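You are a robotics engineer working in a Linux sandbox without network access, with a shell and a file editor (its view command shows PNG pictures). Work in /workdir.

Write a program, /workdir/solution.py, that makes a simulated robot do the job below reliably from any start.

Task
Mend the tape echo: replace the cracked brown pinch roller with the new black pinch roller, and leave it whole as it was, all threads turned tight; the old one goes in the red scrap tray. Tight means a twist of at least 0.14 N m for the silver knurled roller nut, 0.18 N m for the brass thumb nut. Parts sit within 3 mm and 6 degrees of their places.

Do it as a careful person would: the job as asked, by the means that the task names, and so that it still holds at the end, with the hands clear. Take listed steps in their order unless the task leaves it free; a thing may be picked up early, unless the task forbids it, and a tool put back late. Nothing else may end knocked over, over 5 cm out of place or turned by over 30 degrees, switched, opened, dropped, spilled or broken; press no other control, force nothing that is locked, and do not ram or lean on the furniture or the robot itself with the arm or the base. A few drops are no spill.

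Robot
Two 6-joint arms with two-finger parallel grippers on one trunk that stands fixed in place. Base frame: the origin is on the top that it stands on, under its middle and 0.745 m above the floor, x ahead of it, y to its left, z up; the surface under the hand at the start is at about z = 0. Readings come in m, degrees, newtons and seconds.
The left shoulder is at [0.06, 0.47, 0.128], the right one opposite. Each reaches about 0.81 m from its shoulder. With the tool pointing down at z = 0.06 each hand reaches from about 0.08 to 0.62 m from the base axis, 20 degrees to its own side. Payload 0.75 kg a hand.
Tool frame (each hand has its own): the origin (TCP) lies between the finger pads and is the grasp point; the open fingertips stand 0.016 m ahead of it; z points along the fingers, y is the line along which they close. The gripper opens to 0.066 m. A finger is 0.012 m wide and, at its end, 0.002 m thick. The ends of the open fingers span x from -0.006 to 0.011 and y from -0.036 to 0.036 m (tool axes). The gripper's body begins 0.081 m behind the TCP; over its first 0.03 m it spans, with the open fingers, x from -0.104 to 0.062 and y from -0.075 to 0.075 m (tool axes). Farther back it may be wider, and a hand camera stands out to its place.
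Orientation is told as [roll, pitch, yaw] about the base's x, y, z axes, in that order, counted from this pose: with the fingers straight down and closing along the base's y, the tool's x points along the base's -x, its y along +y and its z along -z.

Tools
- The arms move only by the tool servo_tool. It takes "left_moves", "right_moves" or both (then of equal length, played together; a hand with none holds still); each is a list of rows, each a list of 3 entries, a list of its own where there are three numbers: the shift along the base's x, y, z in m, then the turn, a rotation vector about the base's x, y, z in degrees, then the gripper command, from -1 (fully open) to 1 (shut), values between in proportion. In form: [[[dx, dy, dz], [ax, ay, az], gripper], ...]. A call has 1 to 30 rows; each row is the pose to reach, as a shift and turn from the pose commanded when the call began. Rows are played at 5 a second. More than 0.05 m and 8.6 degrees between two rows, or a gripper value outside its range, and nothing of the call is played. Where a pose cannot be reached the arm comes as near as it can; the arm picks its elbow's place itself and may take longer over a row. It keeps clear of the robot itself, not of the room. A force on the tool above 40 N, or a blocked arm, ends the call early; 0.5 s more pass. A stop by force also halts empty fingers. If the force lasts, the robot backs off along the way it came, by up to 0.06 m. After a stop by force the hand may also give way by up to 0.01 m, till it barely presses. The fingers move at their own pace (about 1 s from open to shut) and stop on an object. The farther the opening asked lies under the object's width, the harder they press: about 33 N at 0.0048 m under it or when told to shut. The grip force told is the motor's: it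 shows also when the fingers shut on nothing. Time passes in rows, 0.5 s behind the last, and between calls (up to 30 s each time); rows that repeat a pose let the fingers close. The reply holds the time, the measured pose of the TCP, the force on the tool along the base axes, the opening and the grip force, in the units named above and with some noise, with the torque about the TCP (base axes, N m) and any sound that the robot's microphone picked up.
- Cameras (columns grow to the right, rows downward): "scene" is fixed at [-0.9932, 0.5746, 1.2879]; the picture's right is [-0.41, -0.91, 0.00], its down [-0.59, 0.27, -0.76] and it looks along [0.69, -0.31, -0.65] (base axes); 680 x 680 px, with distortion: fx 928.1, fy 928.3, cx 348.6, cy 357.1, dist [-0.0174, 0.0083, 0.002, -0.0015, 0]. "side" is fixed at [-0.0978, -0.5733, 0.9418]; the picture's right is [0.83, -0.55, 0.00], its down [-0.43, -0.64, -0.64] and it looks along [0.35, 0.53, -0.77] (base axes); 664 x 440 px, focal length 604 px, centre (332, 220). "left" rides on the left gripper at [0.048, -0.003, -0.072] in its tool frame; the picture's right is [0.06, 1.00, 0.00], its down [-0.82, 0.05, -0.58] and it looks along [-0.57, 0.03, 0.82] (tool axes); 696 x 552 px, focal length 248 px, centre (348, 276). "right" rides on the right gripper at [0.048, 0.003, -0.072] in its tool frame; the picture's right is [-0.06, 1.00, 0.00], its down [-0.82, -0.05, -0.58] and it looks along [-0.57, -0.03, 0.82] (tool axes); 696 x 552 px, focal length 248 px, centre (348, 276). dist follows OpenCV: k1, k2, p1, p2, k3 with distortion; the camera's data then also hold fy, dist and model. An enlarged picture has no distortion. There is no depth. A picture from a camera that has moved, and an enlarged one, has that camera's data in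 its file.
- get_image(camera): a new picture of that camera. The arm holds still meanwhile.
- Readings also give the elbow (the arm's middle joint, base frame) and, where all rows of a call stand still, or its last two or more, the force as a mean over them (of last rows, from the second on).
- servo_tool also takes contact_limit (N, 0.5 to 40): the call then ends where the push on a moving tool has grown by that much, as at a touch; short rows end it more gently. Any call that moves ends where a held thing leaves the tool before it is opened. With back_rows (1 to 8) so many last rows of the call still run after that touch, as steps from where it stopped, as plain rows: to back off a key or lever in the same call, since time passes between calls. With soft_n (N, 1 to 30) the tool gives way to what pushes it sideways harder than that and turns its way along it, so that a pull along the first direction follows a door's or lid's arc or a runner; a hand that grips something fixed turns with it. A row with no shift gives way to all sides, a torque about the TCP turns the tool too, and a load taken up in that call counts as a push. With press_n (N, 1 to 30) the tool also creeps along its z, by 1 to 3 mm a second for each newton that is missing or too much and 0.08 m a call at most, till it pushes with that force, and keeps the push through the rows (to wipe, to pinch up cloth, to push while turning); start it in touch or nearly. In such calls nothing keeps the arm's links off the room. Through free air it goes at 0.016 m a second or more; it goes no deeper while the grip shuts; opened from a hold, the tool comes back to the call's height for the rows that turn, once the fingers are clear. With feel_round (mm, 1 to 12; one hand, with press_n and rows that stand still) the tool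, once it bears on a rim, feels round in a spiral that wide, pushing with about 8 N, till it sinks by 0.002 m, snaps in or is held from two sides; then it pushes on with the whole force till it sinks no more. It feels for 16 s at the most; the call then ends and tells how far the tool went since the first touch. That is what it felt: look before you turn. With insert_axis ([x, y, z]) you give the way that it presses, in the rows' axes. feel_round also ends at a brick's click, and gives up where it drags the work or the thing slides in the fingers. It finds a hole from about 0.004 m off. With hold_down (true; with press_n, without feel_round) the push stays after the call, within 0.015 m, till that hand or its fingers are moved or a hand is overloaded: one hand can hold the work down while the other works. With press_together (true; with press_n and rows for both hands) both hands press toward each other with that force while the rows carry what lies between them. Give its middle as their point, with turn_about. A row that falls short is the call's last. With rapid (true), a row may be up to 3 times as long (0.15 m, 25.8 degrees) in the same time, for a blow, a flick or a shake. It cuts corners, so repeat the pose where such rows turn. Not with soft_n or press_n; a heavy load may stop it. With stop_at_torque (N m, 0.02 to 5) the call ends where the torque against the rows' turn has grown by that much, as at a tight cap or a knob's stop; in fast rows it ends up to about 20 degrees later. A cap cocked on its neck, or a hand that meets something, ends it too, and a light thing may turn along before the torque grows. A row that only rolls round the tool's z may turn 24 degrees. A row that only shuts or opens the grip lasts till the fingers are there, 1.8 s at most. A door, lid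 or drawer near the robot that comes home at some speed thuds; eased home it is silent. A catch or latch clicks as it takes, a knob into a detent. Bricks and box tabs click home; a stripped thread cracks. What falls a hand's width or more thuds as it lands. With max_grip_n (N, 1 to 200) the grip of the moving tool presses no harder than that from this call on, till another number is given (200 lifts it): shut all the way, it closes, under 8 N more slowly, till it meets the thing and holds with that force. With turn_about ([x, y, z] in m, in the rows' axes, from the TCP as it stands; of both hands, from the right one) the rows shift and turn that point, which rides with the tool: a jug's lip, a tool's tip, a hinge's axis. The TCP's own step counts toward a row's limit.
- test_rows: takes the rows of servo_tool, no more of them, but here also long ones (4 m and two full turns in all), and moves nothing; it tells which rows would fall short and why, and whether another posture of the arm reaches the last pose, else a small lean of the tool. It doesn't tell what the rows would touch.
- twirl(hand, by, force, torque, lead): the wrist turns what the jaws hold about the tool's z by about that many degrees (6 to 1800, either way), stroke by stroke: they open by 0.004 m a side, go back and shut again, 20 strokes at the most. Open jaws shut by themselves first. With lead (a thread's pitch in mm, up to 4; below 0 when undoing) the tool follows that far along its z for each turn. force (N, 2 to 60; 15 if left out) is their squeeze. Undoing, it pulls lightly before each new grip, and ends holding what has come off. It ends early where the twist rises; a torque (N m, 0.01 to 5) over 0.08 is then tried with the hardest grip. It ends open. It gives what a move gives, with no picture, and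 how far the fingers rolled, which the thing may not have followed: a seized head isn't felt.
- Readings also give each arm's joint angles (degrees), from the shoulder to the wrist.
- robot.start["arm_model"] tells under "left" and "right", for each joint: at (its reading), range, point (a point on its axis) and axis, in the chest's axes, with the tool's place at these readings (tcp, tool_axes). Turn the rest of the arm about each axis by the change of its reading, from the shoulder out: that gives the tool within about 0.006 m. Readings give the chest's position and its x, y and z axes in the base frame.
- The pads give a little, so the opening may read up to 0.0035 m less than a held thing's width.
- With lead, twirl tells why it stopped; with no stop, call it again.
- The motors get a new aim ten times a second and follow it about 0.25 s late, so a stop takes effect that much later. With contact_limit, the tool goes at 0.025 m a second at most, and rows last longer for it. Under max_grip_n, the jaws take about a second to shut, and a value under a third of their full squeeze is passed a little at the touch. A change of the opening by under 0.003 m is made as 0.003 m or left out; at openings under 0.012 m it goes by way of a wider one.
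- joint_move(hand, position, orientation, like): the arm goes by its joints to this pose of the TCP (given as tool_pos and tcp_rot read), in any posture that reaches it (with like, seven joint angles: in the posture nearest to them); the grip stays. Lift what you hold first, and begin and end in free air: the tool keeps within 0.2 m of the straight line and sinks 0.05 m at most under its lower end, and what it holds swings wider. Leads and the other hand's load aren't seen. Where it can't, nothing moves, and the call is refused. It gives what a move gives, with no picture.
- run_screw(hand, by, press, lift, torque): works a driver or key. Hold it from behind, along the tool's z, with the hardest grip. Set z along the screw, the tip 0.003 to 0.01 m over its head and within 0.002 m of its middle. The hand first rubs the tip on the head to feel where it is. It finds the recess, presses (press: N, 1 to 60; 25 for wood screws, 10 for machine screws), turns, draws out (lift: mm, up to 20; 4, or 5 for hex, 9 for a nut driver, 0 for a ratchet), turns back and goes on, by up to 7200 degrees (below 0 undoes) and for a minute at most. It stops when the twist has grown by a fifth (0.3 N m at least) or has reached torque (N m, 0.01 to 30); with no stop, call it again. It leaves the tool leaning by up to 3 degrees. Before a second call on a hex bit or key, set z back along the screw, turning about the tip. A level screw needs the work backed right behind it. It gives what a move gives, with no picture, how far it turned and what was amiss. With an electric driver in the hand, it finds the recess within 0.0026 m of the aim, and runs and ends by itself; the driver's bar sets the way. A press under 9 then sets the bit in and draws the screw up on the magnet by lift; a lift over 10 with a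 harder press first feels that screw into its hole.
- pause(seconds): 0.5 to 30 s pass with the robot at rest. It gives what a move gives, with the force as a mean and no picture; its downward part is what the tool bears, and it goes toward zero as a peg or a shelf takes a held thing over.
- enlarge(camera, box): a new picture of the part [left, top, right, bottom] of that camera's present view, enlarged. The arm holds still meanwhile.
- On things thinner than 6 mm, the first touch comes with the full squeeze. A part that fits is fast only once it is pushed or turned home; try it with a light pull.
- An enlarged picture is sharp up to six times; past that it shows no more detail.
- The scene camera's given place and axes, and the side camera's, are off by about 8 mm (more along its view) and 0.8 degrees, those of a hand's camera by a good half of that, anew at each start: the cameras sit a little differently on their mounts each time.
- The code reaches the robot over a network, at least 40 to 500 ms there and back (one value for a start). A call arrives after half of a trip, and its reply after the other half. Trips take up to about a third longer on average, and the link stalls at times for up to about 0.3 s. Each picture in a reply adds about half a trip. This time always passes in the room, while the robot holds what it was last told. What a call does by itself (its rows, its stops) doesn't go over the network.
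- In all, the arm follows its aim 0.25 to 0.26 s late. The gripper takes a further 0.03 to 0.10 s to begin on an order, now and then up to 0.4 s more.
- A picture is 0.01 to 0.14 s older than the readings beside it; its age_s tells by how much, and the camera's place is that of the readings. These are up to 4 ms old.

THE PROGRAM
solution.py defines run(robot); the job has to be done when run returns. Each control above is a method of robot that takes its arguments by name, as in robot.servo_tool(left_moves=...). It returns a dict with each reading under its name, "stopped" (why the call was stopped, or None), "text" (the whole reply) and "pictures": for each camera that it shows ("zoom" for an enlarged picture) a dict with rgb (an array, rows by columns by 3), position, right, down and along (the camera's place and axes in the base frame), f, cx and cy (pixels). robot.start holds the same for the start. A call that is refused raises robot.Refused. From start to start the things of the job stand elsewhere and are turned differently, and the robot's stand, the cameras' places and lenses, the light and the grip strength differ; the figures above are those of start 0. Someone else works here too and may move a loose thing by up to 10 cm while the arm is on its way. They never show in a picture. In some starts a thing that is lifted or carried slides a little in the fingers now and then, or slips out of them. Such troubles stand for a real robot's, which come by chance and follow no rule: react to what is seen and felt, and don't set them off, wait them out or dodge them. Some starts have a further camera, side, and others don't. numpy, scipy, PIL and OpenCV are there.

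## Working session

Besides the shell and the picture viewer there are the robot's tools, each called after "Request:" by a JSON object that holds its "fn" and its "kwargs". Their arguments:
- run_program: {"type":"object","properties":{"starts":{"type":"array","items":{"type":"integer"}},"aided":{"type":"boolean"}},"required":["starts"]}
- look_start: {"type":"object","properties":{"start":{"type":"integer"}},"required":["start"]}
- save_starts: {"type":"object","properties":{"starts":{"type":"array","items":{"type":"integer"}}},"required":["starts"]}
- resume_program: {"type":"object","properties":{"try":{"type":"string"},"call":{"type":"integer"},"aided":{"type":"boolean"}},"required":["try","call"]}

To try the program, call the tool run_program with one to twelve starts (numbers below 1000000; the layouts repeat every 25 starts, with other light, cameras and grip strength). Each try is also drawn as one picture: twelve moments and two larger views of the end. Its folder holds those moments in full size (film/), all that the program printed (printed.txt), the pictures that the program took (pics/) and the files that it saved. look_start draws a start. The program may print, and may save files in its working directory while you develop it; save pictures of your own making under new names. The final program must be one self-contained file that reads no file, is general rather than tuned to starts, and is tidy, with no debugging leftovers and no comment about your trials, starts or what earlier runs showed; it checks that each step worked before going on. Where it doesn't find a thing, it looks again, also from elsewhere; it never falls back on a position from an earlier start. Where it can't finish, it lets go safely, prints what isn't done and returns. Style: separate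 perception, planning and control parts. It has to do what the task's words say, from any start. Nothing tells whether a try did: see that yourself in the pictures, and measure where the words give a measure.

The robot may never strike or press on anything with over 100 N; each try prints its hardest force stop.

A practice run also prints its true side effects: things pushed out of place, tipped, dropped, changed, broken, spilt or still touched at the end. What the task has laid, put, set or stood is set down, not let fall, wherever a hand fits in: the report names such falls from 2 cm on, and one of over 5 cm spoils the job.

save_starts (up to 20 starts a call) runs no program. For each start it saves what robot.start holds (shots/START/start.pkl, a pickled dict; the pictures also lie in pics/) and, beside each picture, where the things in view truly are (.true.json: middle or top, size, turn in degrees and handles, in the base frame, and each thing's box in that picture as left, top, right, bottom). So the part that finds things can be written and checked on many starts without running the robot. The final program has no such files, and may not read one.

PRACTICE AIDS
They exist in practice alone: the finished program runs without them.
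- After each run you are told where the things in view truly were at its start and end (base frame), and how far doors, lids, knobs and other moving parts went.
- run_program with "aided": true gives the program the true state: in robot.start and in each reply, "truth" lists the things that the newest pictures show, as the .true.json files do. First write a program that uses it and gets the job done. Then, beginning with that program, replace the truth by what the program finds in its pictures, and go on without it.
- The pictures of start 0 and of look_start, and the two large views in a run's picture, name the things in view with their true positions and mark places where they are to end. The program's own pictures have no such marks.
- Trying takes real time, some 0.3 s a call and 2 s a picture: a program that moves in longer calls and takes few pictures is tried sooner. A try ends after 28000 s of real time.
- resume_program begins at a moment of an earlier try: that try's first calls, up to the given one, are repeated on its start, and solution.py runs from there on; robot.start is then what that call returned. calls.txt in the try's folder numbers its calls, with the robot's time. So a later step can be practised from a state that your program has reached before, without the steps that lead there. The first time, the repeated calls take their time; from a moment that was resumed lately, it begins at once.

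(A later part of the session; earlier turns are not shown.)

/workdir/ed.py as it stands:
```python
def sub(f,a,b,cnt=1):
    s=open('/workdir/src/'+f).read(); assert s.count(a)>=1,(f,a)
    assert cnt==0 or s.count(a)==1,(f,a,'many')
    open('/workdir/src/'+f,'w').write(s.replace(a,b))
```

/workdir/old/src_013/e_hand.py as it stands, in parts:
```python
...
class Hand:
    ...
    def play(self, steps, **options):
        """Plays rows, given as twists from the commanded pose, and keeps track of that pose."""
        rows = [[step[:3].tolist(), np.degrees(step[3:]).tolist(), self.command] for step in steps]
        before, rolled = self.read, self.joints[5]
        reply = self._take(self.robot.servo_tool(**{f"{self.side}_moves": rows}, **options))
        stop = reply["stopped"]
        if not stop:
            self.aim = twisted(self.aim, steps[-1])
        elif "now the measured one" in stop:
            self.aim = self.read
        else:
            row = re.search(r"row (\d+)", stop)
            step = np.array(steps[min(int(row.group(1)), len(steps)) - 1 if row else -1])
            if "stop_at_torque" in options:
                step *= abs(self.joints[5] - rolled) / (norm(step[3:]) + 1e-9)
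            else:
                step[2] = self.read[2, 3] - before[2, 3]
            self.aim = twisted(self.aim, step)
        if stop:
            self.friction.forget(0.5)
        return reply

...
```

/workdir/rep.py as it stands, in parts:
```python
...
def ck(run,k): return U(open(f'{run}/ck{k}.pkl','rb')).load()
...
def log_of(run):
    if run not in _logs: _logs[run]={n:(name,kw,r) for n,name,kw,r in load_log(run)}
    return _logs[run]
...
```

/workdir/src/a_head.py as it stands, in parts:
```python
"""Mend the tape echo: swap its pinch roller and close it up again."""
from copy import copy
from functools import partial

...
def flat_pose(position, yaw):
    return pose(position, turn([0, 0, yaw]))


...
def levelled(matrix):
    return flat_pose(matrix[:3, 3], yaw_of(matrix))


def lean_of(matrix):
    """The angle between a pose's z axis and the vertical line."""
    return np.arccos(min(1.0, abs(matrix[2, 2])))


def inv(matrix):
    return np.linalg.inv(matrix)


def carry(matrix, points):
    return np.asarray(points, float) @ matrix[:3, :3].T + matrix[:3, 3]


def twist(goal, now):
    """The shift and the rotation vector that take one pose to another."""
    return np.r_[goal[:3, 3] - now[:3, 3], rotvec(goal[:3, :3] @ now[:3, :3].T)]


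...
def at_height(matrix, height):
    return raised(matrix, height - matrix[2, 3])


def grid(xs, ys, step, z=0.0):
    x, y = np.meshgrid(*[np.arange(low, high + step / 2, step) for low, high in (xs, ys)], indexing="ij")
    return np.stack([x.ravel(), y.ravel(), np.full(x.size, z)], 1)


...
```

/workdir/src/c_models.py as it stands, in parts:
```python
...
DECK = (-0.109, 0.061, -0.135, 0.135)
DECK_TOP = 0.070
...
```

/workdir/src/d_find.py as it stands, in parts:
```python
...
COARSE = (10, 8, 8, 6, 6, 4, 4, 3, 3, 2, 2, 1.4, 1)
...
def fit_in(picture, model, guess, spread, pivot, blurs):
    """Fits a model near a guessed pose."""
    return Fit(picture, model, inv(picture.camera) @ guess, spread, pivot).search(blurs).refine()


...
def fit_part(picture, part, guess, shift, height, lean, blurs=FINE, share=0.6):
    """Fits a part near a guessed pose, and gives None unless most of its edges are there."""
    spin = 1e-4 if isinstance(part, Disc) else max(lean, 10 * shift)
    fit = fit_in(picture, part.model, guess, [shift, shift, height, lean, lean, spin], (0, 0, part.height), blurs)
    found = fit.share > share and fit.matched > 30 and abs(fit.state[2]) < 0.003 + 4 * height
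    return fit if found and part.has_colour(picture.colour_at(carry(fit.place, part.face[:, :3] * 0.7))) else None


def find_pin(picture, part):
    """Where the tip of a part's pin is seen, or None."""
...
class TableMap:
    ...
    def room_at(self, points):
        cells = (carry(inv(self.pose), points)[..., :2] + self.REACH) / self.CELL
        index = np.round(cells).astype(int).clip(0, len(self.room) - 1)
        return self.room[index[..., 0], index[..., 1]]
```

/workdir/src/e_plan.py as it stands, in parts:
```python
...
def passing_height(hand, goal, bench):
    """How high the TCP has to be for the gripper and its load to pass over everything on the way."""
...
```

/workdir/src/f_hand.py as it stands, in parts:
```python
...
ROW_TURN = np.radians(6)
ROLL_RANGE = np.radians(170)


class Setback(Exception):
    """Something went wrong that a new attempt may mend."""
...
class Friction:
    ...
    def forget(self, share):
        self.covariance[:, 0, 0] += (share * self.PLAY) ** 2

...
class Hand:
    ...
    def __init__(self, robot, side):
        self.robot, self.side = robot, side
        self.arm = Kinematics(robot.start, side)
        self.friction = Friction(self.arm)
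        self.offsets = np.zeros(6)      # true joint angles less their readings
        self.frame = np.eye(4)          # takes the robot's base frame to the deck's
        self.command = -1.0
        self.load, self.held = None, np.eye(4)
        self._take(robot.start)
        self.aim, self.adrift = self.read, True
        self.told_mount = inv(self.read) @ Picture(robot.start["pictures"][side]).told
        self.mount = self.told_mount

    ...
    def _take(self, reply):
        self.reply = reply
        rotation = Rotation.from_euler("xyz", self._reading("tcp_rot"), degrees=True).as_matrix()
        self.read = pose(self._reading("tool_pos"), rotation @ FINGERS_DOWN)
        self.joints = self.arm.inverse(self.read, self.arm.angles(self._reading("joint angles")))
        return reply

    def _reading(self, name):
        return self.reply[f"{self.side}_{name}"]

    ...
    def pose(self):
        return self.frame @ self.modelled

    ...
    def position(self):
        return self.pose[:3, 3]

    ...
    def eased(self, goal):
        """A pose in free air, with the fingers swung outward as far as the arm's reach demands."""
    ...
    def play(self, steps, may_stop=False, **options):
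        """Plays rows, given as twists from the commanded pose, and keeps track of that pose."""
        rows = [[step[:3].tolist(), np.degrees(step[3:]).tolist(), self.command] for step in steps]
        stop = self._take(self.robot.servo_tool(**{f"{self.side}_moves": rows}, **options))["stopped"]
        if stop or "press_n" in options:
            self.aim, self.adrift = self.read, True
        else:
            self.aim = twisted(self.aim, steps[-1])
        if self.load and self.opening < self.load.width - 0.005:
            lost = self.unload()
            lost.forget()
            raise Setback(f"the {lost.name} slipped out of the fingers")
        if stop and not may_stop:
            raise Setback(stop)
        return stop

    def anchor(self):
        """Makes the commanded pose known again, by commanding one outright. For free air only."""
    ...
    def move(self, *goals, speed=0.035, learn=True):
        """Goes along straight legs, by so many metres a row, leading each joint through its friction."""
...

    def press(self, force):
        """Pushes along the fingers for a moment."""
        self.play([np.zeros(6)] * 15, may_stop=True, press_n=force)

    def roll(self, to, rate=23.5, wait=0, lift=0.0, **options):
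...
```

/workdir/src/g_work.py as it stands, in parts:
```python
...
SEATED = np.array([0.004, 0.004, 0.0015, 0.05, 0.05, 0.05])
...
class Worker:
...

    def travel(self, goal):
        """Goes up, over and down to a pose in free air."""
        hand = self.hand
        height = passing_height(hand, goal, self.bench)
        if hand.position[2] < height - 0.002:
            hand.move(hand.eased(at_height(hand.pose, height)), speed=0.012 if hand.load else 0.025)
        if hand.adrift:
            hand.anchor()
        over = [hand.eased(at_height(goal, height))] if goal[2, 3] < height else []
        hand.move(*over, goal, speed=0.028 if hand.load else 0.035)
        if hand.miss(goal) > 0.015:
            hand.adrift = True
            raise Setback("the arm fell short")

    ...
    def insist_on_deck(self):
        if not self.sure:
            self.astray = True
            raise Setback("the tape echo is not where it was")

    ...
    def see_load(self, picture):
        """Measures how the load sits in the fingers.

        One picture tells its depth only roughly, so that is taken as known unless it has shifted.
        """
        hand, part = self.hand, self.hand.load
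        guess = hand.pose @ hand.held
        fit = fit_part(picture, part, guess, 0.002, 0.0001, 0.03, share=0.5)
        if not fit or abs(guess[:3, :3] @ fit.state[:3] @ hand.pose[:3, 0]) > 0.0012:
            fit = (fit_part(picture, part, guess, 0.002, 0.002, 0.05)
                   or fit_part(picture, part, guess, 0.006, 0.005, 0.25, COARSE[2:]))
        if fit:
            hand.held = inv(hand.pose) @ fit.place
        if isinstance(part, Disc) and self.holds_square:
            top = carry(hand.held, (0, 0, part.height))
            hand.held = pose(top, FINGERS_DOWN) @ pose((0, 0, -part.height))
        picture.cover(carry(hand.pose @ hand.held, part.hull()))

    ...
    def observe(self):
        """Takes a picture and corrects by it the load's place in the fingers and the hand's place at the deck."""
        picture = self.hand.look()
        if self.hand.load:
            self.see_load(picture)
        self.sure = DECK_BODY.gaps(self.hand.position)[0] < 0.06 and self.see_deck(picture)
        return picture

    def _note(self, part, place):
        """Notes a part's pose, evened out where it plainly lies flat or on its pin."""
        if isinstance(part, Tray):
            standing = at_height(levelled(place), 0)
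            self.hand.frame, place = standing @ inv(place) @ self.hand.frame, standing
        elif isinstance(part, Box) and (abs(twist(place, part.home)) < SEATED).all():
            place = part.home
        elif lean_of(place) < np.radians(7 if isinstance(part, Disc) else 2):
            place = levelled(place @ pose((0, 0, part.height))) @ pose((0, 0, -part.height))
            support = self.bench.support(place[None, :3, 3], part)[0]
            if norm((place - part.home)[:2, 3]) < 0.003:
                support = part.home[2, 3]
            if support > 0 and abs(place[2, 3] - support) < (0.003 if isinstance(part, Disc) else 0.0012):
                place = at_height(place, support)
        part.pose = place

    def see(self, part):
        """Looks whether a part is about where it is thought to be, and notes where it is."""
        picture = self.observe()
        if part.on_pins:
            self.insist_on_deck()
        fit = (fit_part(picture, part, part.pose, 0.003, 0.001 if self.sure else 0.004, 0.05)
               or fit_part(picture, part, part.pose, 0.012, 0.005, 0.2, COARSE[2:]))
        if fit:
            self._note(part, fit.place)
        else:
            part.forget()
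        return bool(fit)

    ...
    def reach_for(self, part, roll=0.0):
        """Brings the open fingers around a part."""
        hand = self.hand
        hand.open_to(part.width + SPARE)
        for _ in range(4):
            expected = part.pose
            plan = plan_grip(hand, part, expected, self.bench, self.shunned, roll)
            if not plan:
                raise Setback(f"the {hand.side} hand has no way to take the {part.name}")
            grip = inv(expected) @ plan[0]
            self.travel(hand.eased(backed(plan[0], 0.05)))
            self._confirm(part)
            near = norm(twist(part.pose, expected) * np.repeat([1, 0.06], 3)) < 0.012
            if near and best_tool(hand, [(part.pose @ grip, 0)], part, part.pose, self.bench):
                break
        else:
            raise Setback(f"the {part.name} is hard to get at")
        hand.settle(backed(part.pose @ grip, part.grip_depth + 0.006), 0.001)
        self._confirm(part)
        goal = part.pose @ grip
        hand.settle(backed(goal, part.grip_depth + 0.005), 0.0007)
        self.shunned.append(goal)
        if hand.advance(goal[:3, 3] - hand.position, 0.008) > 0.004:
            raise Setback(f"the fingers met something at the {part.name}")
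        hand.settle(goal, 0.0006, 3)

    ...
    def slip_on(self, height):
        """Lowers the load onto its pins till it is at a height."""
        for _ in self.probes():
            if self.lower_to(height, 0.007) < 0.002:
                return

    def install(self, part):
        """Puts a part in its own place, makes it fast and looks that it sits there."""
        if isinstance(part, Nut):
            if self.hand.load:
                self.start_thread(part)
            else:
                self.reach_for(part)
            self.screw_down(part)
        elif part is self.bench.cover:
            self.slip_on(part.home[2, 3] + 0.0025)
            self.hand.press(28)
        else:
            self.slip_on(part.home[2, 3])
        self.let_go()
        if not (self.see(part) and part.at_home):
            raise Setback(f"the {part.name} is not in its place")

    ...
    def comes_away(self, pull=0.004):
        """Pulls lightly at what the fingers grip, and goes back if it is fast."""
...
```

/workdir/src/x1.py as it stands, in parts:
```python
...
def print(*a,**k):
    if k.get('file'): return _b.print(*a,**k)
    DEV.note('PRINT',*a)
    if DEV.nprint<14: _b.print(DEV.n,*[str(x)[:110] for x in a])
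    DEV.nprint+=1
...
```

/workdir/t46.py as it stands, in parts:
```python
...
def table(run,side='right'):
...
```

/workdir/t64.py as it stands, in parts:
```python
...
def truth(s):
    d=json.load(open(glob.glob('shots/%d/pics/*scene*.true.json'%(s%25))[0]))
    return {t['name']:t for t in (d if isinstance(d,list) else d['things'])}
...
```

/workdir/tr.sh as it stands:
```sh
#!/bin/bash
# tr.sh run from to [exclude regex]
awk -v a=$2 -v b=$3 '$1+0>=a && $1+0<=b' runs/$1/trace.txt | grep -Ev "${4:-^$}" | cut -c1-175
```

```bash
cd /workdir && cat > solution.py <<'EOF'
def show(tag, r):
    print(tag, r['clock'], r['right_tool_pos'], r['right_ft_force'], r['right_gripper_width'], r['right_grasp_force'], r['stopped'])
def run(robot):
    show('start', robot.start)
    Z = [0, 0, 0]
    show('still', robot.servo_tool(right_moves=[[Z, Z, 1]] * 3))
    show('open', robot.servo_tool(right_moves=[[Z, Z, -0.039393939393939315]]))
    show('still', robot.servo_tool(right_moves=[[Z, Z, -0.039393939393939315]] * 3))
EOF
./tr.sh 027_start10 440 470 | cut -c1-200 | tail -30
```

```text
451 821s  travel 2 (41.4 30.2 108.3 y85 l0.9) miss 0.8
452 821s  fit_in spacer [0.3 0.3 0.0 -0.4 -0.8 0.0] m57 s0.90 d0.2
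452 821s  see_load held (0.2 -0.2 18.3 y-0 l0.0)
452 821s  fit_in deck [0.1 0.6 0.2 -0.1 0.1 -0.1] m192 s1.00 d0.4
452 821s  >slip_on 
454 825s   travel 2 (-0.1 -23.7 135.8 y60 l0.0) miss 2.0
455 825s   fit_in spacer [-0.2 0.0 0.0 -1.1 -0.6 -0.0] m56 s0.89 d0.2
455 825s   see_load held (0.3 -0.2 18.3 y-0 l0.0)
455 825s   fit_in deck [-0.8 -0.1 -0.1 -0.2 -0.6 0.0] m262 s1.00 d0.2
457 829s   nudge [0.1 -0.2 0.1 0.3 -0.2 0.2] r (-0.0 -23.3 127.7 y60 l0.4) F[1, 0, 0] Mz-0.02 w21.1 g24
457 829s   settle 2 [0.1 -0.2 0.1 0.3 -0.2 0.2]
458 829s   fit_in spacer [0.1 -0.0 0.0 -1.1 -1.1 -0.0] m52 s0.83 d0.2
458 829s   see_load held (0.2 -0.2 18.3 y-0 l0.0)
458 829s   fit_in deck [-0.0 -0.0 0.2 -0.0 0.0 -0.0] m252 s1.00 d0.1
458 829s   line_up 6 load (0.0 -23.7 109.3 y60 l0.4)
459 831s   nudge [-0.3 0.9 2.2 0.8 -0.3 -0.1] r (0.4 -23.9 122.3 y60 l1.3) F[2, 3, 1] Mz0.00 w21.1 g24
460 832s   nudge [-0.5 -0.1 1.9 1.0 -0.8 -0.2] r (0.8 -22.8 117.4 y60 l1.7) F[2, 1, 1] Mz0.03 w20.3 g22
460 832s   advance 2 of 7.3 left -2.9 r (0.8 -22.8 117.4 y60 l1.7) F[2, 1, 1] Mz0.03 w20.3 g22
460 832s   lower_to 102.0: load (0.5 -23.5 99.1 y60 l1.7)
462 836s   advance 2 of 11.1 left -0.8 r (0.5 -23.1 105.5 y60 l1.8) F[-2, -2, 6] Mz-0.03 w20.3 g22
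462 836s   lower_to 88.0: load (0.2 -23.8 87.2 y60 l1.8)
463 836s  <servo_tool> STOP stopped in row 1 (right hand): the force on the tool passed its limit at 100 N (the readings are from after the stop); the commanded pose is now th
463 836s  PRINT Setback: stopped in row 1 (right hand): the force on the tool passed its limit at 100 N (the readings are from after the stop); the commanded pose is now the m
464 839s  >reach_for spacer
466 841s   travel 2 (1.4 -22.1 155.2 y60 l1.8) miss 1.0
467 841s   fit_in deck [-0.1 0.5 -0.2 0.1 -0.2 0.1] m318 s0.99 d0.2
467 841s   fit_in spacer [-1.1 0.1 1.6 -0.6 -0.7 -0.0] m74 s0.93 d0.6
467 841s   _note spacer (-0.3 -24.4 88.0 y60 l0.0)
469 845s   nudge [-0.4 -1.6 2.6 -0.8 -0.3 0.1] r (0.3 -23.0 117.4 y60 l0.8) F[2, 0, 0] Mz-0.03 w34.7 g0
470 846s   nudge [0.4 -1.3 1.1 -0.7 -0.3 0.1] r (-0.5 -23.3 118.9 y60 l0.8) F[1, 1, -1] Mz-0.01 w34.7 g0
```

Request:
{"fn": "resume_program", "kwargs": {"try": "027_start10", "call": 462}}

```text
start 10: the program ran to its end; ended at 839 s after 3 calls; force stops 1, the hardest at 100 N; side effects: none; picture: runs/029_start10/film.png
truly, at the start (base frame, m): tape echo deck middle [0.324, -0.22, 0.069], turned -110.0 degrees; new black pinch roller middle [0.243, -0.5, 0.015], turned 119.0 degrees; green deck lid middle [0.347, -0.229, 0.109], turned -110.0 degrees; brass thumb nut middle [0.373, -0.157, 0.13], turned -110.0 degrees; brass thumb nut middle [0.321, -0.3, 0.131], turned -110.0 degrees; echo scrap top [0.23, 0.077, 0.004], turned -105.0 degrees; yellow tour t-shirt middle [0.356, 0.436, 0.031], its own corners (two of the hem, then the upper outer ends) [[0.368, 0.404, 0.009], [0.375, 0.43, 0.001], [0.443, 0.494, 0.001], [0.257, 0.409, 0.002]], the middle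 of its top edge [0.34, 0.48, 0.002], 21% lying open; spare part board middle [0.245, -0.449, 0.009], turned -75.0 degrees; tape echo leaflet middle [0.571, -0.393, 0.133], turned -89.0 degrees
truly, at the end (base frame, m): tape echo deck middle [0.325, -0.22, 0.069], turned -110.0 degrees; new black pinch roller middle [0.339, -0.251, 0.081], turned -155.0 degrees; white spacer collar middle [0.339, -0.251, 0.093], turned -108.0 degrees; green deck lid middle [0.147, -0.148, 0.039], turned -111.0 degrees; silver knurled roller nut middle [0.36, -0.311, 0.076], turned 122.0 degrees; black head cover middle [0.382, -0.479, 0.023], turned -111.0 degrees; brass thumb nut middle [0.248, -0.254, 0.076], turned 116.0 degrees; brass thumb nut middle [0.23, -0.303, 0.076], turned 168.0 degrees; cracked brown pinch roller middle [0.23, 0.078, 0.011], turned -120.0 degrees; echo scrap top [0.232, 0.076, 0.004], turned -105.0 degrees; spare part board middle [0.245, -0.449, 0.009], turned -75.0 degrees; tape echo leaflet middle [0.571, -0.393, 0.133], turned -89.0 degrees; yellow tour t-shirt middle [0.356, 0.436, 0.031], its own corners (two of the hem, then the upper outer ends) [[0.368, 0.404, 0.009], [0.375, 0.43, 0.001], [0.443, 0.494, 0.001], [0.257, 0.409, 0.002]], the middle of its top edge [0.34, 0.48, 0.002], 21% lying open; red scrap tray middle [0.232, 0.076, 0.015], turned -105.0 degrees
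start 835.8 [0.3424, -0.2538, 0.1048] [-3.1, -1.6, 6.1] 0.0203 21.4 None
still 836.5 [0.3419, -0.2539, 0.1074] [-1.0, -1.7, 0.7] 0.0207 25.1 stopped in row 1 (right hand): the force on the tool passed its limit at 100 N (the readings are from after the stop); the commanded pose is now the measured one
open 837.6 [0.3412, -0.2532, 0.1071] [0.3, 0.8, 1.3] 0.0347 0.1 None
still 839.0 [0.3412, -0.2532, 0.1071] [-1.5, -1.2, -0.7] 0.0347 0.1 None
```

```bash
cd /workdir
cat t63.py; cat ed.py rep.py; python - <<'EOF'
import glob,pickle
from rep import *
for d in sorted(glob.glob('runs/027_*'))+sorted(glob.glob('runs/02[3-6]_*')):
    try: L=log_of(d)
    except Exception as e: continue
    L = L.values() if isinstance(L,dict) else L
    out=[]
    for e in L:
        n,name,kw,r=e if len(e)==4 else (None,)+tuple(e)
        if r.get('heard') or 'press_n' in kw: out.append((n,'P' if 'press_n' in kw else '',str(r.get('heard'))[:40]))
    print(d,out)
EOF
```

```text
from rep import *
import re, sys
from multiprocessing import Pool
runs=['027_start%d'%s for s in (7,8,11,13,15,17,19,25)]+['023_start%d'%s for s in (12,16,4)]
def marks(run):
    return {int(m[2]):int(m[1]) for m in re.finditer(r'^(\d+) \S+ +===== (\d+)',open('runs/%s/trace.txt'%run).read(),re.M)}
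base_model=Bench.deck_model
def model_v1(self,eye,foot=True,drop=0):
    lid=self.lid; at=at_height(levelled(lid.pose),DECK_TOP)
    e=Box.model(lid,carry(inv(at),eye)) if foot else lid.face
    e=np.vstack([rectangle(*lid.half,lid.height),e[len(lid.face):]])
    edges=np.vstack([DECK_RIM,rectangle(0.0524,0.0954,DECK_TOP),np.hstack([carry(at,e[:,:3]),e[:,3:]])])
    for part in self.parts:
        if part.pose is not None:
            for solid in part.solids(): edges=edges[~solid.hides(edges[:,:3],eye)]
    return edges
def model_v3(self,eye):
    e=base_model(self,eye); top=e[:,2]>0.12
    out=np.cross(e[:,3:],[0,0,1.]); s=eye-e[:,:3]
    g=(out*s).sum(1)/s[:,2]
    return e[~(top&(g>-0.12)&(g<0.25))]
base_refine=Fit.refine
def work(a):
    run,var=a
    Bench.deck_model={'0':base_model,'1':model_v1,'2':lambda s,e:model_v1(s,e,False),'3':model_v3}[var[0]]
    Fit.refine=(lambda s:base_refine(s,(2.5,2,1.5))) if 'r' in var else base_refine
    rot=0.005 if 't' in var else 0.012
    M=marks(run); L=log_of('runs/'+run); out=[]; pins=[]
    if 17 not in M: return out,pins
    for k in (15,16):
        job=ck('runs/'+run,k)[1]; nut=job.bench.thumb_nuts[16-k]; nut.pose=None
        prev=None
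        for n in range(M[k]+1,min(M[k+1],M[k]+200)):
            name,kw,r=L[n]
            if name!='get_image': continue
            w=job.right if kw['camera']=='right' else job.left; h=w.hand
            if not hasattr(h.arm,'senses'):
                if h.side=='left': continue
                h.arm.senses=np.ones(6)
            p=picture_at('runs/'+run,n,h,True)
            near=norm((h.position-nut.home[:3,3])[:2])<0.03
            if DECK_BODY.gaps(h.position)[0]>0.06: continue
            holding=abs(h.opening-nut.width)<0.003
            if near: p.cover(carry(h.pose@pose((0,0,0.018),FINGERS_DOWN),nut.hull()) if holding else carry(nut.home,nut.hull()))
            close=prev is not None and norm(h.position-prev)<0.04
            fit=fit_in(p,job.bench.deck_model,np.eye(4),[0.002]*3+[rot if close else 0.012]*3,h.position,FINE)
            if fit.share>0.6: w._adopt(fit)
            if near and close and holding: out.append((run,n,*mm(fit.state),fit.share))
            if near and holding and 0.012<norm((h.position-nut.home[:3,3])[:2]):
                t=find_pin(p,nut)
                if t is not None: pins.append((run,n,*(1e3*(t-nut.home[:3,3])[:2])))
            prev=h.position
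    return out,pins
import __main__
for var in sys.argv[1:]:
    t=time.time()
    res=[work((r,var)) for r in runs]
    o=np.array([x[2:] for r in res for x in r[0]]); p=np.array([x[2:] for r in res for x in r[1]])
    d=np.linalg.norm(o[:,:2],axis=1)
    print(var,len(o),'xy rms %.2f p95 %.2f max %.2f >1.2: %d | z rms %.2f | tilt rms %.2f share %.2f min %.2f'%(np.sqrt((d**2).mean()),np.percentile(d,95),d.max(),(d>1.2).sum(),o[:,2].std(),o[:,3:5].std(),o[:,6].mean(),o[:,6].min()),'pins',len(p),np.round(p.mean(0),2),np.round(p.std(0),2),np.round(abs(p).max(0),1),'%.0fs'%(time.time()-t),flush=True)
def sub(f,a,b,cnt=1):
    s=open('/workdir/src/'+f).read(); assert s.count(a)>=1,(f,a)
    assert cnt==0 or s.count(a)==1,(f,a,'many')
    open('/workdir/src/'+f,'w').write(s.replace(a,b))
"""offline replay: current sources + a run's checkpoints and pictures"""
from ana import *
import sys, time
__name__='rep'
exec(''.join(open('src/'+f).read() for f in ['a_head.py','b_edges.py','c_models.py','d_find.py','e_plan.py','f_hand.py','g_work.py','h_job.py']))
class U(pickle.Unpickler):
    def persistent_load(s,i): return None if i=='robot' else globals()[i]
def ck(run,k): return U(open(f'{run}/ck{k}.pkl','rb')).load()
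_logs={}
def log_of(run):
    if run not in _logs: _logs[run]={n:(name,kw,r) for n,name,kw,r in load_log(run)}
    return _logs[run]
def picture_at(run,n,hand,masked=True):
    L=log_of(run); k=n
    while k in L and hand.side+'_tool_pos' not in L[k][2]: k-=1
    if k not in L: k=0
    hand._take(L[k][2])
    c,p=list(L[n][2]['pictures'].items())[0]
    pic=Picture(dict(p,rgb=rgb(p)))
    if c!='zoom': pic.camera=hand.pose@hand.mount
    else:
        k=n
        while 'zoom' in L[k][2]['pictures']: k-=1
        main=list(L[k][2]['pictures'].values())[0]
        pic.camera=hand.pose@hand.mount@inv(Picture(dict(main,rgb=np.zeros((9,9,3),np.uint8))).told)@pic.told
    return hand._masked(pic) if masked else pic
def mm(tw): return np.round(np.r_[tw[:3]*1000,np.degrees(tw[3:])],1)
def crop(pic,point,half,scale,pts=None):
    c=np.round(pic.project(point)).astype(int)
    M=np.array([[scale,0,-(c[0]-half-.5)*scale-.5],[0,scale,-(c[1]-half-.5)*scale-.5]],float)
    im=cv2.warpAffine(pic.rgb[:,:,::-1].copy(),M,(2*half*scale,2*half*scale),flags=cv2.INTER_CUBIC)
    if pts is not None:
        for q in pic.project(pts)@M[:,:2].T+M[:,2]: cv2.circle(im,tuple(np.round(q).astype(int)),1,(0,255,0),-1)
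    return im
runs/027_start10 [(None, '', 'pop'), (None, 'P', 'snap'), (None, '', 'pop')]
runs/027_start11 [(None, '', 'pop'), (None, 'P', 'snap')]
runs/027_start13 [(None, '', 'pop'), (None, 'P', 'None')]
runs/027_start15 [(None, '', 'pop'), (None, 'P', 'snap')]
runs/027_start17 [(None, '', 'pop'), (None, 'P', 'None'), (None, 'P', 'snap')]
runs/027_start19 [(None, '', 'pop'), (None, 'P', 'None'), (None, 'P', 'snap')]
runs/027_start25 [(None, '', 'pop'), (None, 'P', 'snap')]
runs/027_start5 [(None, '', 'pop')]
runs/027_start7 [(None, '', 'pop'), (None, 'P', 'snap')]
runs/027_start8 [(None, '', 'pop'), (None, 'P', 'snap')]
runs/023_start0 []
runs/023_start1 [(None, '', 'pop'), (None, 'P', 'snap')]
runs/023_start12 [(None, '', 'pop'), (None, 'P', 'None'), (None, 'P', 'snap')]
runs/023_start16 [(None, '', 'pop'), (None, 'P', 'snap')]
runs/023_start2 [(None, '', 'pop'), (None, 'P', 'snap')]
runs/023_start4 [(None, '', 'pop'), (None, 'P', 'snap')]
runs/024_start2 []
runs/025_start1 []
runs/026_start0 []
```

```bash
cd /workdir && python - <<'EOF'
from rep import *
for d in ['027_start13','027_start17','027_start19','023_start12','027_start7']:
    L=log_of('runs/'+d)
    for n,(name,kw,r) in L.items():
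        if 'press_n' in kw:
            for k in (n-1,n,n+1):
                r=L[k][2]
                if 'right_tool_pos' in r: print(d,k,r['right_tool_pos'],r['right_ft_force'],r['right_gripper_width'],r.get('heard'),str(r['stopped'])[:70])
EOF
grep -n "=====\|press\|_note head\|PRINT" runs/027_start13/trace.txt | sed -n '/===== 13/,/===== 15/p' | cut -c1-170; grep "cover" runs/027_start13/printed.txt | cut -c1-100 | head; ls runs/027_start13
```

```text
027_start13 526 [0.2762, -0.1586, 0.1148] [-1.0, 1.1, -1.7] 0.0468 None None
027_start13 527 [0.2764, -0.1577, 0.1133] [-1.7, -3.0, 5.3] 0.0468 None stopped in row 6 (right hand): the force on the tool passed its limit 
027_start13 528 [0.2766, -0.1579, 0.1134] [0.0, -0.1, 1.1] 0.0608 None None
027_start17 531 [0.2128, -0.1663, 0.1162] [-1.6, -2.3, -0.7] 0.0469 None None
027_start17 532 [0.2124, -0.1639, 0.1147] [-3.9, -4.2, 29.1] 0.0469 None None
027_start17 533 [0.213, -0.1646, 0.104] [-0.6, 0.9, 2.7] 0.0607 None None
027_start17 567 [0.2122, -0.1672, 0.1136] [-0.9, -3.3, 1.4] 0.0469 None None
027_start17 568 [0.2122, -0.1689, 0.11] [-6.6, -12.1, 26.4] 0.0469 snap None
027_start17 569 [0.2138, -0.166, 0.1013] [0.4, -1.1, 1.5] 0.0607 None None
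027_start19 607 [0.2812, -0.085, 0.1148] [1.7, 3.9, 4.7] 0.0468 None None
027_start19 608 [0.2814, -0.0842, 0.1134] [-2.8, -3.3, 30.8] 0.0468 None None
027_start19 609 [0.2804, -0.0857, 0.0931] [0.1, -0.2, 2.7] 0.0608 None None
027_start19 709 [0.2806, -0.088, 0.1122] [-0.6, -1.7, -1.8] 0.0468 None None
027_start19 710 [0.2806, -0.0891, 0.1095] [-5.9, -11.6, 29.4] 0.0468 snap None
027_start19 711 [0.2812, -0.0854, 0.0936] [1.8, -0.2, 3.1] 0.0608 None None
023_start12 566 [0.234, -0.0655, 0.1176] [0.3, -0.2, 3.6] 0.0467 None None
023_start12 567 [0.2347, -0.0632, 0.1156] [0.1, -2.9, 30.0] 0.0469 None None
023_start12 568 [0.2339, -0.065, 0.0958] [0.6, 1.2, 2.6] 0.0609 None None
023_start12 597 [0.2343, -0.0666, 0.1161] [-1.6, -1.9, -1.1] 0.0467 None None
023_start12 598 [0.2338, -0.0675, 0.1139] [-5.2, -12.1, 30.2] 0.0467 snap None
023_start12 599 [0.2347, -0.0652, 0.0965] [0.4, 0.4, 2.5] 0.0609 None None
027_start7 630 [0.2899, -0.1321, 0.1128] [0.7, 0.9, -0.1] 0.0467 None None
027_start7 631 [0.2893, -0.132, 0.1104] [-4.5, -6.5, 30.8] 0.0467 snap None
027_start7 632 [0.2899, -0.1311, 0.095] [0.7, 0.5, 2.1] 0.0608 None None
657:492 868s  ===== 13 fit the head cover
661:497 882s   _note head cover (-182.2 22.6 -0.3 y0 l0.0)
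665:500 885s   _note head cover (-181.9 22.4 0.1 y0 l0.0)
700:527 935s  press r (-0.1 2.0 112.3 y-90 l16.4) F[-2, -3, 5] Mz-0.02 w46.8 g33
704:530 938s  _note head cover (0.0 0.0 70.0 y-0 l0.0)
707:531 939s  ===== 14 fit the lid
745:560 985s  ===== 15 fit the right brass thumb nut
calls.txt
ck1.pkl
ck10.pkl
ck11.pkl
ck12.pkl
ck13.pkl
ck14.pkl
ck15.pkl
ck16.pkl
ck17.pkl
ck18.pkl
ck2.pkl
ck3.pkl
ck4.pkl
ck5.pkl
ck6.pkl
ck7.pkl
ck8.pkl
ck9.pkl
film
film.png
log.pkl
pics
printed.txt
solution.py
trace.txt
```

```bash
cd /workdir && sed -n 686,706p runs/027_start13/trace.txt | cut -c1-260; python - <<'EOF'
from rep import *
L=log_of('runs/027_start13')
print(L[527][2]['text'][:900])
print(L[527][2].keys())
L=log_of('runs/027_start7')
print(L[631][2]['text'][:1200])
EOF
ls runs/027_start13/film; sed -n 525,531p runs/027_start13/calls.txt | cut -c1-200
```

```text
521 927s   nudge [-0.7 -1.1 -1.1 0.0 0.7 0.1] r (0.1 0.9 122.8 y-90 l17.0) F[1, 3, 0] Mz0.03 w46.8 g33
522 928s   nudge [-0.0 -0.2 -0.1 0.3 0.6 0.1] r (-0.5 0.3 121.8 y-90 l16.7) F[2, 0, -1] Mz0.04 w46.8 g33
522 928s   settle 5 [-0.0 -0.2 -0.1 0.3 0.6 0.1]
523 928s   fit_in head cover [-0.0 -0.0 0.0 0.0 -0.1 -0.0] m60 s0.98 d0.1
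523 928s   see_load held (-12.1 -0.1 40.4 y-90 l17.0)
523 928s   fit_in deck [0.1 -0.1 -0.1 -0.0 0.0 0.0] m136 s0.98 d0.5
523 928s   line_up 17 load (0.0 0.4 79.7 y-0 l0.7)
524 930s   nudge [0.3 -0.3 0.4 0.4 -0.3 0.0] r (-0.7 1.0 118.6 y-90 l16.3) F[0, 0, -2] Mz0.02 w46.8 g33
525 932s   nudge [0.3 -0.2 -0.1 0.8 -0.4 -0.0] r (-0.6 1.2 115.7 y-90 l15.9) F[1, 0, -1] Mz-0.01 w46.8 g33
526 933s   nudge [-0.1 0.1 -0.6 1.1 -0.4 -0.1] r (-0.2 1.0 113.8 y-90 l15.6) F[-1, 1, -2] Mz0.00 w46.8 g33
526 933s   advance 3 of 7.7 left -0.4 r (-0.2 1.0 113.8 y-90 l15.6) F[-1, 1, -2] Mz0.00 w46.8 g33
526 933s   lower_to 72.0: load (0.1 0.2 71.6 y0 l1.4)
526 933s   lower_to 72.5: load (0.1 0.2 71.6 y0 l1.4)
527 935s  <servo_tool> STOP stopped in row 6 (right hand): the force on the tool passed its limit at 43 N (the readings are from after the stop); the commanded pose is now the measured one 
527 935s  press r (-0.1 2.0 112.3 y-90 l16.4) F[-2, -3, 5] Mz-0.02 w46.8 g33
528 936s  grip r (0.1 1.8 112.3 y-90 l16.4) F[0, 0, 1] Mz-0.01 w60.8 g0
530 938s  fit_in deck [-0.3 0.9 -0.1 -0.1 -0.1 -0.1] m329 s0.97 d0.2
530 938s  fit_in head cover [0.1 -2.4 0.6 0.8 0.5 -0.3] m71 s0.96 d0.3
530 938s  _note head cover (0.0 0.0 70.0 y-0 l0.0)
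531 939s  grip r (-0.6 -10.6 170.0 y-90 l18.0) F[0, 1, 1] Mz-0.01 w60.8 g0
531 939s  CHECKPOINT 14
clock: 934.6
left_tool_pos: [0.2798, 0.4183, 0.302]
left_tcp_rot: [-0.9, -0.7, 2.4]
left_ft_force: [-0.1, 0.1, -0.6]
left_mean force: [-0.16, -0.15, 0.17]
left_moment: [-0.01, -0.04, 0.0]
left_gripper_width: 0.0437
left_grasp_force: 0.1
left_joint angles: [12.6, -24.0, 0.0, 99.5, 0.7, 103.7, 15.1]
left_elbow: [-0.006, 0.485, 0.4261]
right_tool_pos: [0.2764, -0.1577, 0.1133]
right_tcp_rot: [1.3, 16.8, -103.1]
right_ft_force: [-1.7, -3.0, 5.3]
right_mean force: [-4.72, -8.58, 13.34]
right_moment: [0.16, 0.03, -0.02]
right_gripper_width: 0.0468
right_grasp_force: 33.2
right_joint angles: [52.2, -1.4, 0.0, 116.0, 7.6, 49.7, 151.4]
right_elbow: [0.092, -0.4289, 0.429]
right joints allow a turn about the tool's z of: [20.0, -320.0]
chest position: [-0.0, -0.0001, 0.1279]
chest axes: [[1.0, 0.0, 0.0001], [0.0, 1.0, 0.0], [-0.0001, 0.0, 1.0]]
stops so far: 1, the hardest at 43 N
stopped in row 6
dict_keys(['stopped', 'text', 'clock', 'left_tool_pos', 'left_tcp_rot', 'left_ft_force', 'left_mean force', 'left_moment', 'left_gripper_width', 'left_grasp_force', 'left_joint angles', 'left_elbow', 'right_tool_pos', 'right_tcp_rot', 'right_ft_force', 'right_mean force', 'right_moment', 'right_gripper_width', 'right_grasp_force', 'right_joint angles', 'right_elbow', "right joints allow a turn about the tool's z of", 'chest position', 'chest axes', 'stops so far', 'stopped in row 6 (right hand)', 'pictures'])
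clock: 1103.5
left_tool_pos: [0.2833, 0.4282, 0.3013]
left_tcp_rot: [2.4, -1.6, -1.8]
left_ft_force: [0.2, 0.4, -0.7]
left_mean force: [0.11, -0.02, 0.01]
left_moment: [0.01, -0.04, 0.01]
left_gripper_width: 0.0438
left_grasp_force: 0.1
left_joint angles: [13.0, -23.9, 0.0, 99.6, -2.8, 103.3, 10.5]
left_elbow: [-0.0049, 0.4849, 0.4259]
right_tool_pos: [0.2893, -0.132, 0.1104]
right_tcp_rot: [-0.9, -1.0, 124.3]
right_ft_force: [-4.5, -6.5, 30.8]
right_mean force: [-4.14, -5.24, 25.34]
right_moment: [-0.65, 0.41, -0.05]
right_gripper_width: 0.0467
right_grasp_force: 32.5
right_joint angles: [55.5, 12.1, 0.0, 97.1, 0.7, 69.6, -69.0]
right_elbow: [0.1289, -0.37, 0.4091]
right joints allow a turn about the tool's z of: [240.0, -100.0]
chest position: [-0.0001, -0.0001, 0.128]
chest axes: [[1.0, 0.0, 0.0003], [0.0, 1.0, -0.0001], [-0.0003, 0.0001, 1.0]]
heard: snap
00_0s.png
01_42s.png
02_102s.png
03_149s.png
04_212s.png
05_293s.png
06_460s.png
07_633s.png
08_783s.png
09_915s.png
10_1129s.png
11_1307s.png
525 931.5 s servo_tool
526 932.9 s servo_tool
527 934.6 s servo_tool
528 936.0 s servo_tool
529 938.0 s servo_tool
530 938.1 s get_image
531 939.4 s servo_tool
```

```bash
cd /workdir && python - <<'EOF'
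from rep import *
L=log_of('runs/027_start13')
print(L[527][2]['text'][880:])
for n,(name,kw,r) in L.items():
    if 'heard' in r['text'] or 'snap' in r['text']: print(n,r.get('heard'))
EOF
grep -n "cover" runs/027_start13/pics/*.json 2>/dev/null | head -3; ls runs/027_start13/pics | tail -3
```

```text
3 N
stopped in row 6 (right hand): the force on the tool passed its limit at 43 N (the readings are from after the stop); the commanded pose is now the measured one
199 pop
796_right.png
807_right.json
807_right.png
```

```bash
cd /workdir && cat t64.py
python - <<'EOF'
from ed import sub
# --- discs are let go just above their seat; the cover has to snap
sub('g_work.py','''        elif part is self.bench.cover:
            self.slip_on(part.home[2, 3] + 0.0025)
            self.hand.press(28)
        else:
            self.slip_on(part.home[2, 3])
''','''        elif isinstance(part, Disc):
            self.slip_on(part.home[2, 3] + 0.002)
        elif isinstance(part, Lid):
            self.slip_on(part.home[2, 3])
        else:
            self.clip_on(part)
''')
sub('g_work.py','''    def install(self, part):
''','''    def clip_on(self, part):
        """Presses the load onto its clips till it is heard to snap home, or else withstands a light pull."""
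        self.hand.sounds.clear()
        self.slip_on(part.home[2, 3] + 0.0012)
        if not self.hand.press_till("snap") and self.comes_away():
            raise Setback(f"the {part.name} did not snap home")

    def install(self, part):
''')
sub('f_hand.py','''    def press(self, force):
        """Pushes along the fingers for a moment."""
        self.play([np.zeros(6)] * 15, may_stop=True, press_n=force)
''','''    def press_till(self, sound):
        """Pushes straight down, harder step by step, and then eases off; gives whether the sound was heard."""
        start = self.aim
        while sound not in self.sounds and self.force[2] < HARDEST_PUSH and (start - self.aim)[2, 3] < 0.04:
            force = np.array(self._reading("ft_force"))
            step = np.r_[0.0003 * force[:2], -0.004 if force[2] < 15 else -0.0015, 0, 0, 0]
            if self.play([step] * 2, may_stop=True):
                return sound in self.sounds
        self.play([twist(start, self.aim)] * 2)
        return sound in self.sounds
''')
sub('f_hand.py','''ROLL_RANGE = np.radians(170)
''','''ROLL_RANGE = np.radians(170)
HARDEST_PUSH = 35          # N, a little under the force at which the robot stops
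''')
sub('f_hand.py','''        self.load, self.held = None, np.eye(4)
        self._take(robot.start)
''','''        self.load, self.held = None, np.eye(4)
        self.sounds = set()
        self._take(robot.start)
''')
sub('f_hand.py','''        self.reply = reply
''','''        self.reply = reply
        self.sounds.update(re.findall(r"\\w+", str(reply.get("heard", ""))))
''')
sub('a_head.py','''from copy import copy
''','''import re
from copy import copy
''')
sub('f_hand.py','''        if stop or "press_n" in options:
''','''        if stop:
''')
# --- travel: rise again after anchoring
sub('g_work.py','''    def travel(self, goal):
        """Goes up, over and down to a pose in free air."""
        hand = self.hand
        height = passing_height(hand, goal, self.bench)
        if hand.position[2] < height - 0.002:
            hand.move(hand.eased(at_height(hand.pose, height)), speed=0.012 if hand.load else 0.025)
        if hand.adrift:
            hand.anchor()
''','''    def rise_to(self, height):
        hand = self.hand
        if hand.position[2] < height - 0.002:
            hand.move(hand.eased(at_height(hand.pose, height)), speed=0.012 if hand.load else 0.025)

    def travel(self, goal):
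        """Goes up, over and down to a pose in free air."""
        hand = self.hand
        height = passing_height(hand, goal, self.bench)
        self.rise_to(height)
        if hand.adrift:
            hand.anchor()
            self.rise_to(height)
''')
# --- tray
sub('g_work.py','''        """Notes a part's pose, evened out where it plainly lies flat or on its pin."""
        if isinstance(part, Tray):
            standing = at_height(levelled(place), 0)
            self.hand.frame, place = standing @ inv(place) @ self.hand.frame, standing
        elif isinstance(part, Box) and (abs(twist(place, part.home)) < SEATED).all():
            place = part.home
        elif lean_of(place) < np.radians(7 if isinstance(part, Disc) else 2):
            place = levelled(place @ pose((0, 0, part.height))) @ pose((0, 0, -part.height))
''','''        """Notes a part's pose, evened out where it plainly lies flat or on its pins."""
        flat = levelled(place @ pose((0, 0, part.height))) @ pose((0, 0, -part.height))
        if isinstance(part, Tray):
            place = flat
        elif isinstance(part, Box) and (abs(twist(place, part.home)) < SEATED).all():
            place = part.home
        elif lean_of(place) < np.radians(7 if isinstance(part, Disc) else 2):
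            place = flat
''')
sub('d_find.py','''    spin = 1e-4 if isinstance(part, Disc) else max(lean, 10 * shift)
    fit = fit_in(picture, part.model, guess, [shift, shift, height, lean, lean, spin], (0, 0, part.height), blurs)
    found = fit.share > share and fit.matched > 30 and abs(fit.state[2]) < 0.003 + 4 * height
''','''    spin = 1e-4 if isinstance(part, Disc) else max(lean, 10 * shift)
    lean = 0.02 if isinstance(part, Tray) else lean
    fit = fit_in(picture, part.model, guess, [shift, shift, height, lean, lean, spin], (0, 0, part.height), blurs)
    if lean_of(fit.place) > np.radians(60):
        share = 0.85
    found = fit.share > share and fit.matched > 30 and abs(fit.state[2]) < 0.003 + 4 * height
''')
# --- see: a missing part on the deck may mean a missing deck
sub('g_work.py','''        picture = self.observe()
        if part.on_pins:
            self.insist_on_deck()
        fit = (fit_part(picture, part, part.pose, 0.003, 0.001 if self.sure else 0.004, 0.05)
               or fit_part(picture, part, part.pose, 0.012, 0.005, 0.2, COARSE[2:]))
        if fit:
''','''        picture = self.observe()
        fit = (fit_part(picture, part, part.pose, 0.003, 0.001 if self.sure else 0.004, 0.05)
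               or fit_part(picture, part, part.pose, 0.012, 0.005, 0.2, COARSE[2:]))
        if part.on_pins or (not fit and part.position[2] > DECK_TOP / 2):
            self.insist_on_deck()
        if fit:
''')
sub('g_work.py','''            if not plan:
                raise Setback(f"the {hand.side} hand has no way to take the {part.name}")
''','''            if not plan:
                part.forget()
                raise Setback(f"the {hand.side} hand has no way to take the {part.name}")
''')
# --- see_load
sub('g_work.py','''        if not fit or abs(guess[:3, :3] @ fit.state[:3] @ hand.pose[:3, 0]) > 0.0012:
            fit = (fit_part(picture, part, guess, 0.002, 0.002, 0.05)
                   or fit_part(picture, part, guess, 0.006, 0.005, 0.25, COARSE[2:]))
''','''        if not fit or abs(guess[:3, :3] @ fit.state[:3] @ hand.pose[:3, 0]) > 0.0012:
            fit = (fit_part(picture, part, guess, 0.002, 0.002, 0.05)
                   or fit_part(picture, part, guess, 0.006, 0.005, 0.25, COARSE[2:]))
        elif fit.share < 0.85:
            slid = fit_part(picture, part, guess, 0.002, 0.004, 0.05, share=0.8)
            fit = slid if slid and slid.share > fit.share + 0.12 else fit
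''')
EOF
```

```text
from rep import *
import json,glob,re
def truth(s):
    d=json.load(open(glob.glob('shots/%d/pics/*scene*.true.json'%(s%25))[0]))
    return {t['name']:t for t in (d if isinstance(d,list) else d['things'])}
def panel_dist(t,P):
    c=np.array(t['centre']); y=np.radians(t['yaw']); u=np.array([np.cos(y),np.sin(y),0]); b=np.array([-u[1],u[0],0])
    if b[0]<0: b=-b
    foot=c*[1,1,0]-b*t['size'][1]/2; v=b*0.134+[0,0,.265]; L=norm(v); v/=L
    d=P-foot; a=np.clip(d@u,-.21,.21); h=np.clip(d@v,0,L)
    return np.linalg.norm(d-a[...,None]*u-h[...,None]*v,axis=-1)
if len(sys.argv)>1:
  for run in sys.argv[1:]:
    s=int(run.split('start')[1]); T=truth(s); lf=T.get('tape echo leaflet')
    if not lf: print(run,'no leaflet'); continue
    L=log_of(run); M={int(m[2]):int(m[1]) for m in re.finditer(r'^(\d+) \S+ +===== (\d+)',open(run+'/trace.txt').read(),re.M)}
    G=np.vstack([gripper_points(0.05),grid((0.04,0.09),(-.025,.025),.0125,-0.09),ring((0,0,-.15),.04,12)[:,:3],ring((0,0,-.2),.04,12)[:,:3]])
    last={}; best={}
    for n in sorted(L):
        name,kw,r=L[n]
        for side in ('left','right'):
            if side+'_tool_pos' not in r: continue
            R=Rotation.from_euler('xyz',r[side+'_tcp_rot'],degrees=True).as_matrix()@FINGERS_DOWN; P=pose(r[side+'_tool_pos'],R)
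            ps=[P]+[twisted(last[side],np.r_[row[0],np.radians(row[1])]) for row in kw.get(side+'_moves',[])]
            last[side]=P
            d=min(panel_dist(lf,carry(p,G)).min() for p in ps)
            k=max([k for k in M if M[k]<n],default=0)
            if d<best.get(k,(9,))[0]: best[k]=(d,n)
    print(run[5:],lf['centre'][:2],lf['yaw'],'deck',T['tape echo deck']['centre'][:2],' '.join('%d:%.0f@%d'%(k,1e3*d,n) for k,(d,n) in best.items() if d<0.04))
```

```bash
cd /workdir && python - <<'EOF'
from ed import sub
sub('g_work.py','''        picture = self.observe()
        fit = (fit_part(picture, part, part.pose, 0.003, 0.001 if self.sure else 0.004, 0.05)
               or fit_part(picture, part, part.pose, 0.012, 0.005, 0.2, COARSE[2:]))
        if part.on_pins or (not fit and part.position[2] > DECK_TOP / 2):
            self.insist_on_deck()
        if fit:
            self._note(part, fit.place)
        else:
            part.forget()
''','''        picture = self.observe()
        if part.on_pins:
            self.insist_on_deck()
        fit = (fit_part(picture, part, part.pose, 0.003, 0.001 if self.sure else 0.004, 0.05)
               or fit_part(picture, part, part.pose, 0.012, 0.005, 0.2, COARSE[2:]))
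        if fit:
            self._note(part, fit.place)
        else:
            self.astray |= not self.sure and part.position[2] > DECK_TOP / 2
            part.forget()
''')
EOF
cat > t65.py <<'EOF'
from rep import *
import glob,json
sys.argv=sys.argv[:1]
exec(open('t64.py').read().split('if len(sys.argv)')[0].split('\n',1)[1])
RUNS={}
for d in sorted(glob.glob('runs/0[12]?_start*/ck2.pkl')):
    r=d.rsplit('/',1)[0]
    if int(r[5:8])>=19: RUNS[int(r.split('start')[1])]=r
def leaf_true(s,job):
    t=truth(s).get('tape echo leaflet')
    if not t: return None
    F=job.right.hand.frame; y=np.radians(t['yaw']); 
    b=np.array([-np.sin(y),np.cos(y),0]); b=b*np.sign(b[0])
    return at_height(levelled(F@flat_pose(np.array(t['centre'])*[1,1,0],np.arctan2(b[1],b[0]))),0)
def draw(job,poses):
    F=job.right.hand.frame
    g=grid((0,0.8),(-0.8,0.15),0.004); nx=201
    im=(job.bench.table.room_at(carry(F,g))>0).reshape(nx,-1)[::-1,::-1]
    im=np.dstack([im*200+30]*3).astype(np.uint8).copy()
    def px(P):
        q=carry(inv(F),P); return np.stack([(0.15-q[:,1])/0.004,(0.8-q[:,0])/0.004],1).round().astype(np.int32)
    for T,c in poses:
        if T is not None: cv2.polylines(im,[px(carry(T,[(-.0965,-.21,0),(.0965,-.21,0),(.0965,.21,0),(-.0965,.21,0)]))],True,c,1)
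    cv2.polylines(im,[px(np.array([(DECK[0],DECK[2],0),(DECK[1],DECK[2],0),(DECK[1],DECK[3],0),(DECK[0],DECK[3],0)]))],True,(0,200,0),1)
    return im
def sheet(ims,cols=5):
    ims=ims+[ims[0]*0]*(-len(ims)%cols)
    return np.vstack([np.hstack(ims[i:i+cols]) for i in range(0,len(ims),cols)])
if __name__=='rep' and 'NOMAIN' not in globals():
    ims=[]
    for s,r in sorted(RUNS.items()):
        try: job=ck(r,2)[1]; im=draw(job,[(leaf_true(s,job),(0,0,255))])
        except Exception as e: print(r,repr(e)); continue
        cv2.putText(im,r[5:],(3,12),0,0.4,(0,255,255)); ims.append(im)
    cv2.imwrite('v1.png',sheet(ims)); print(len(ims))
EOF
python t65.py
```

```text
(no output)
```

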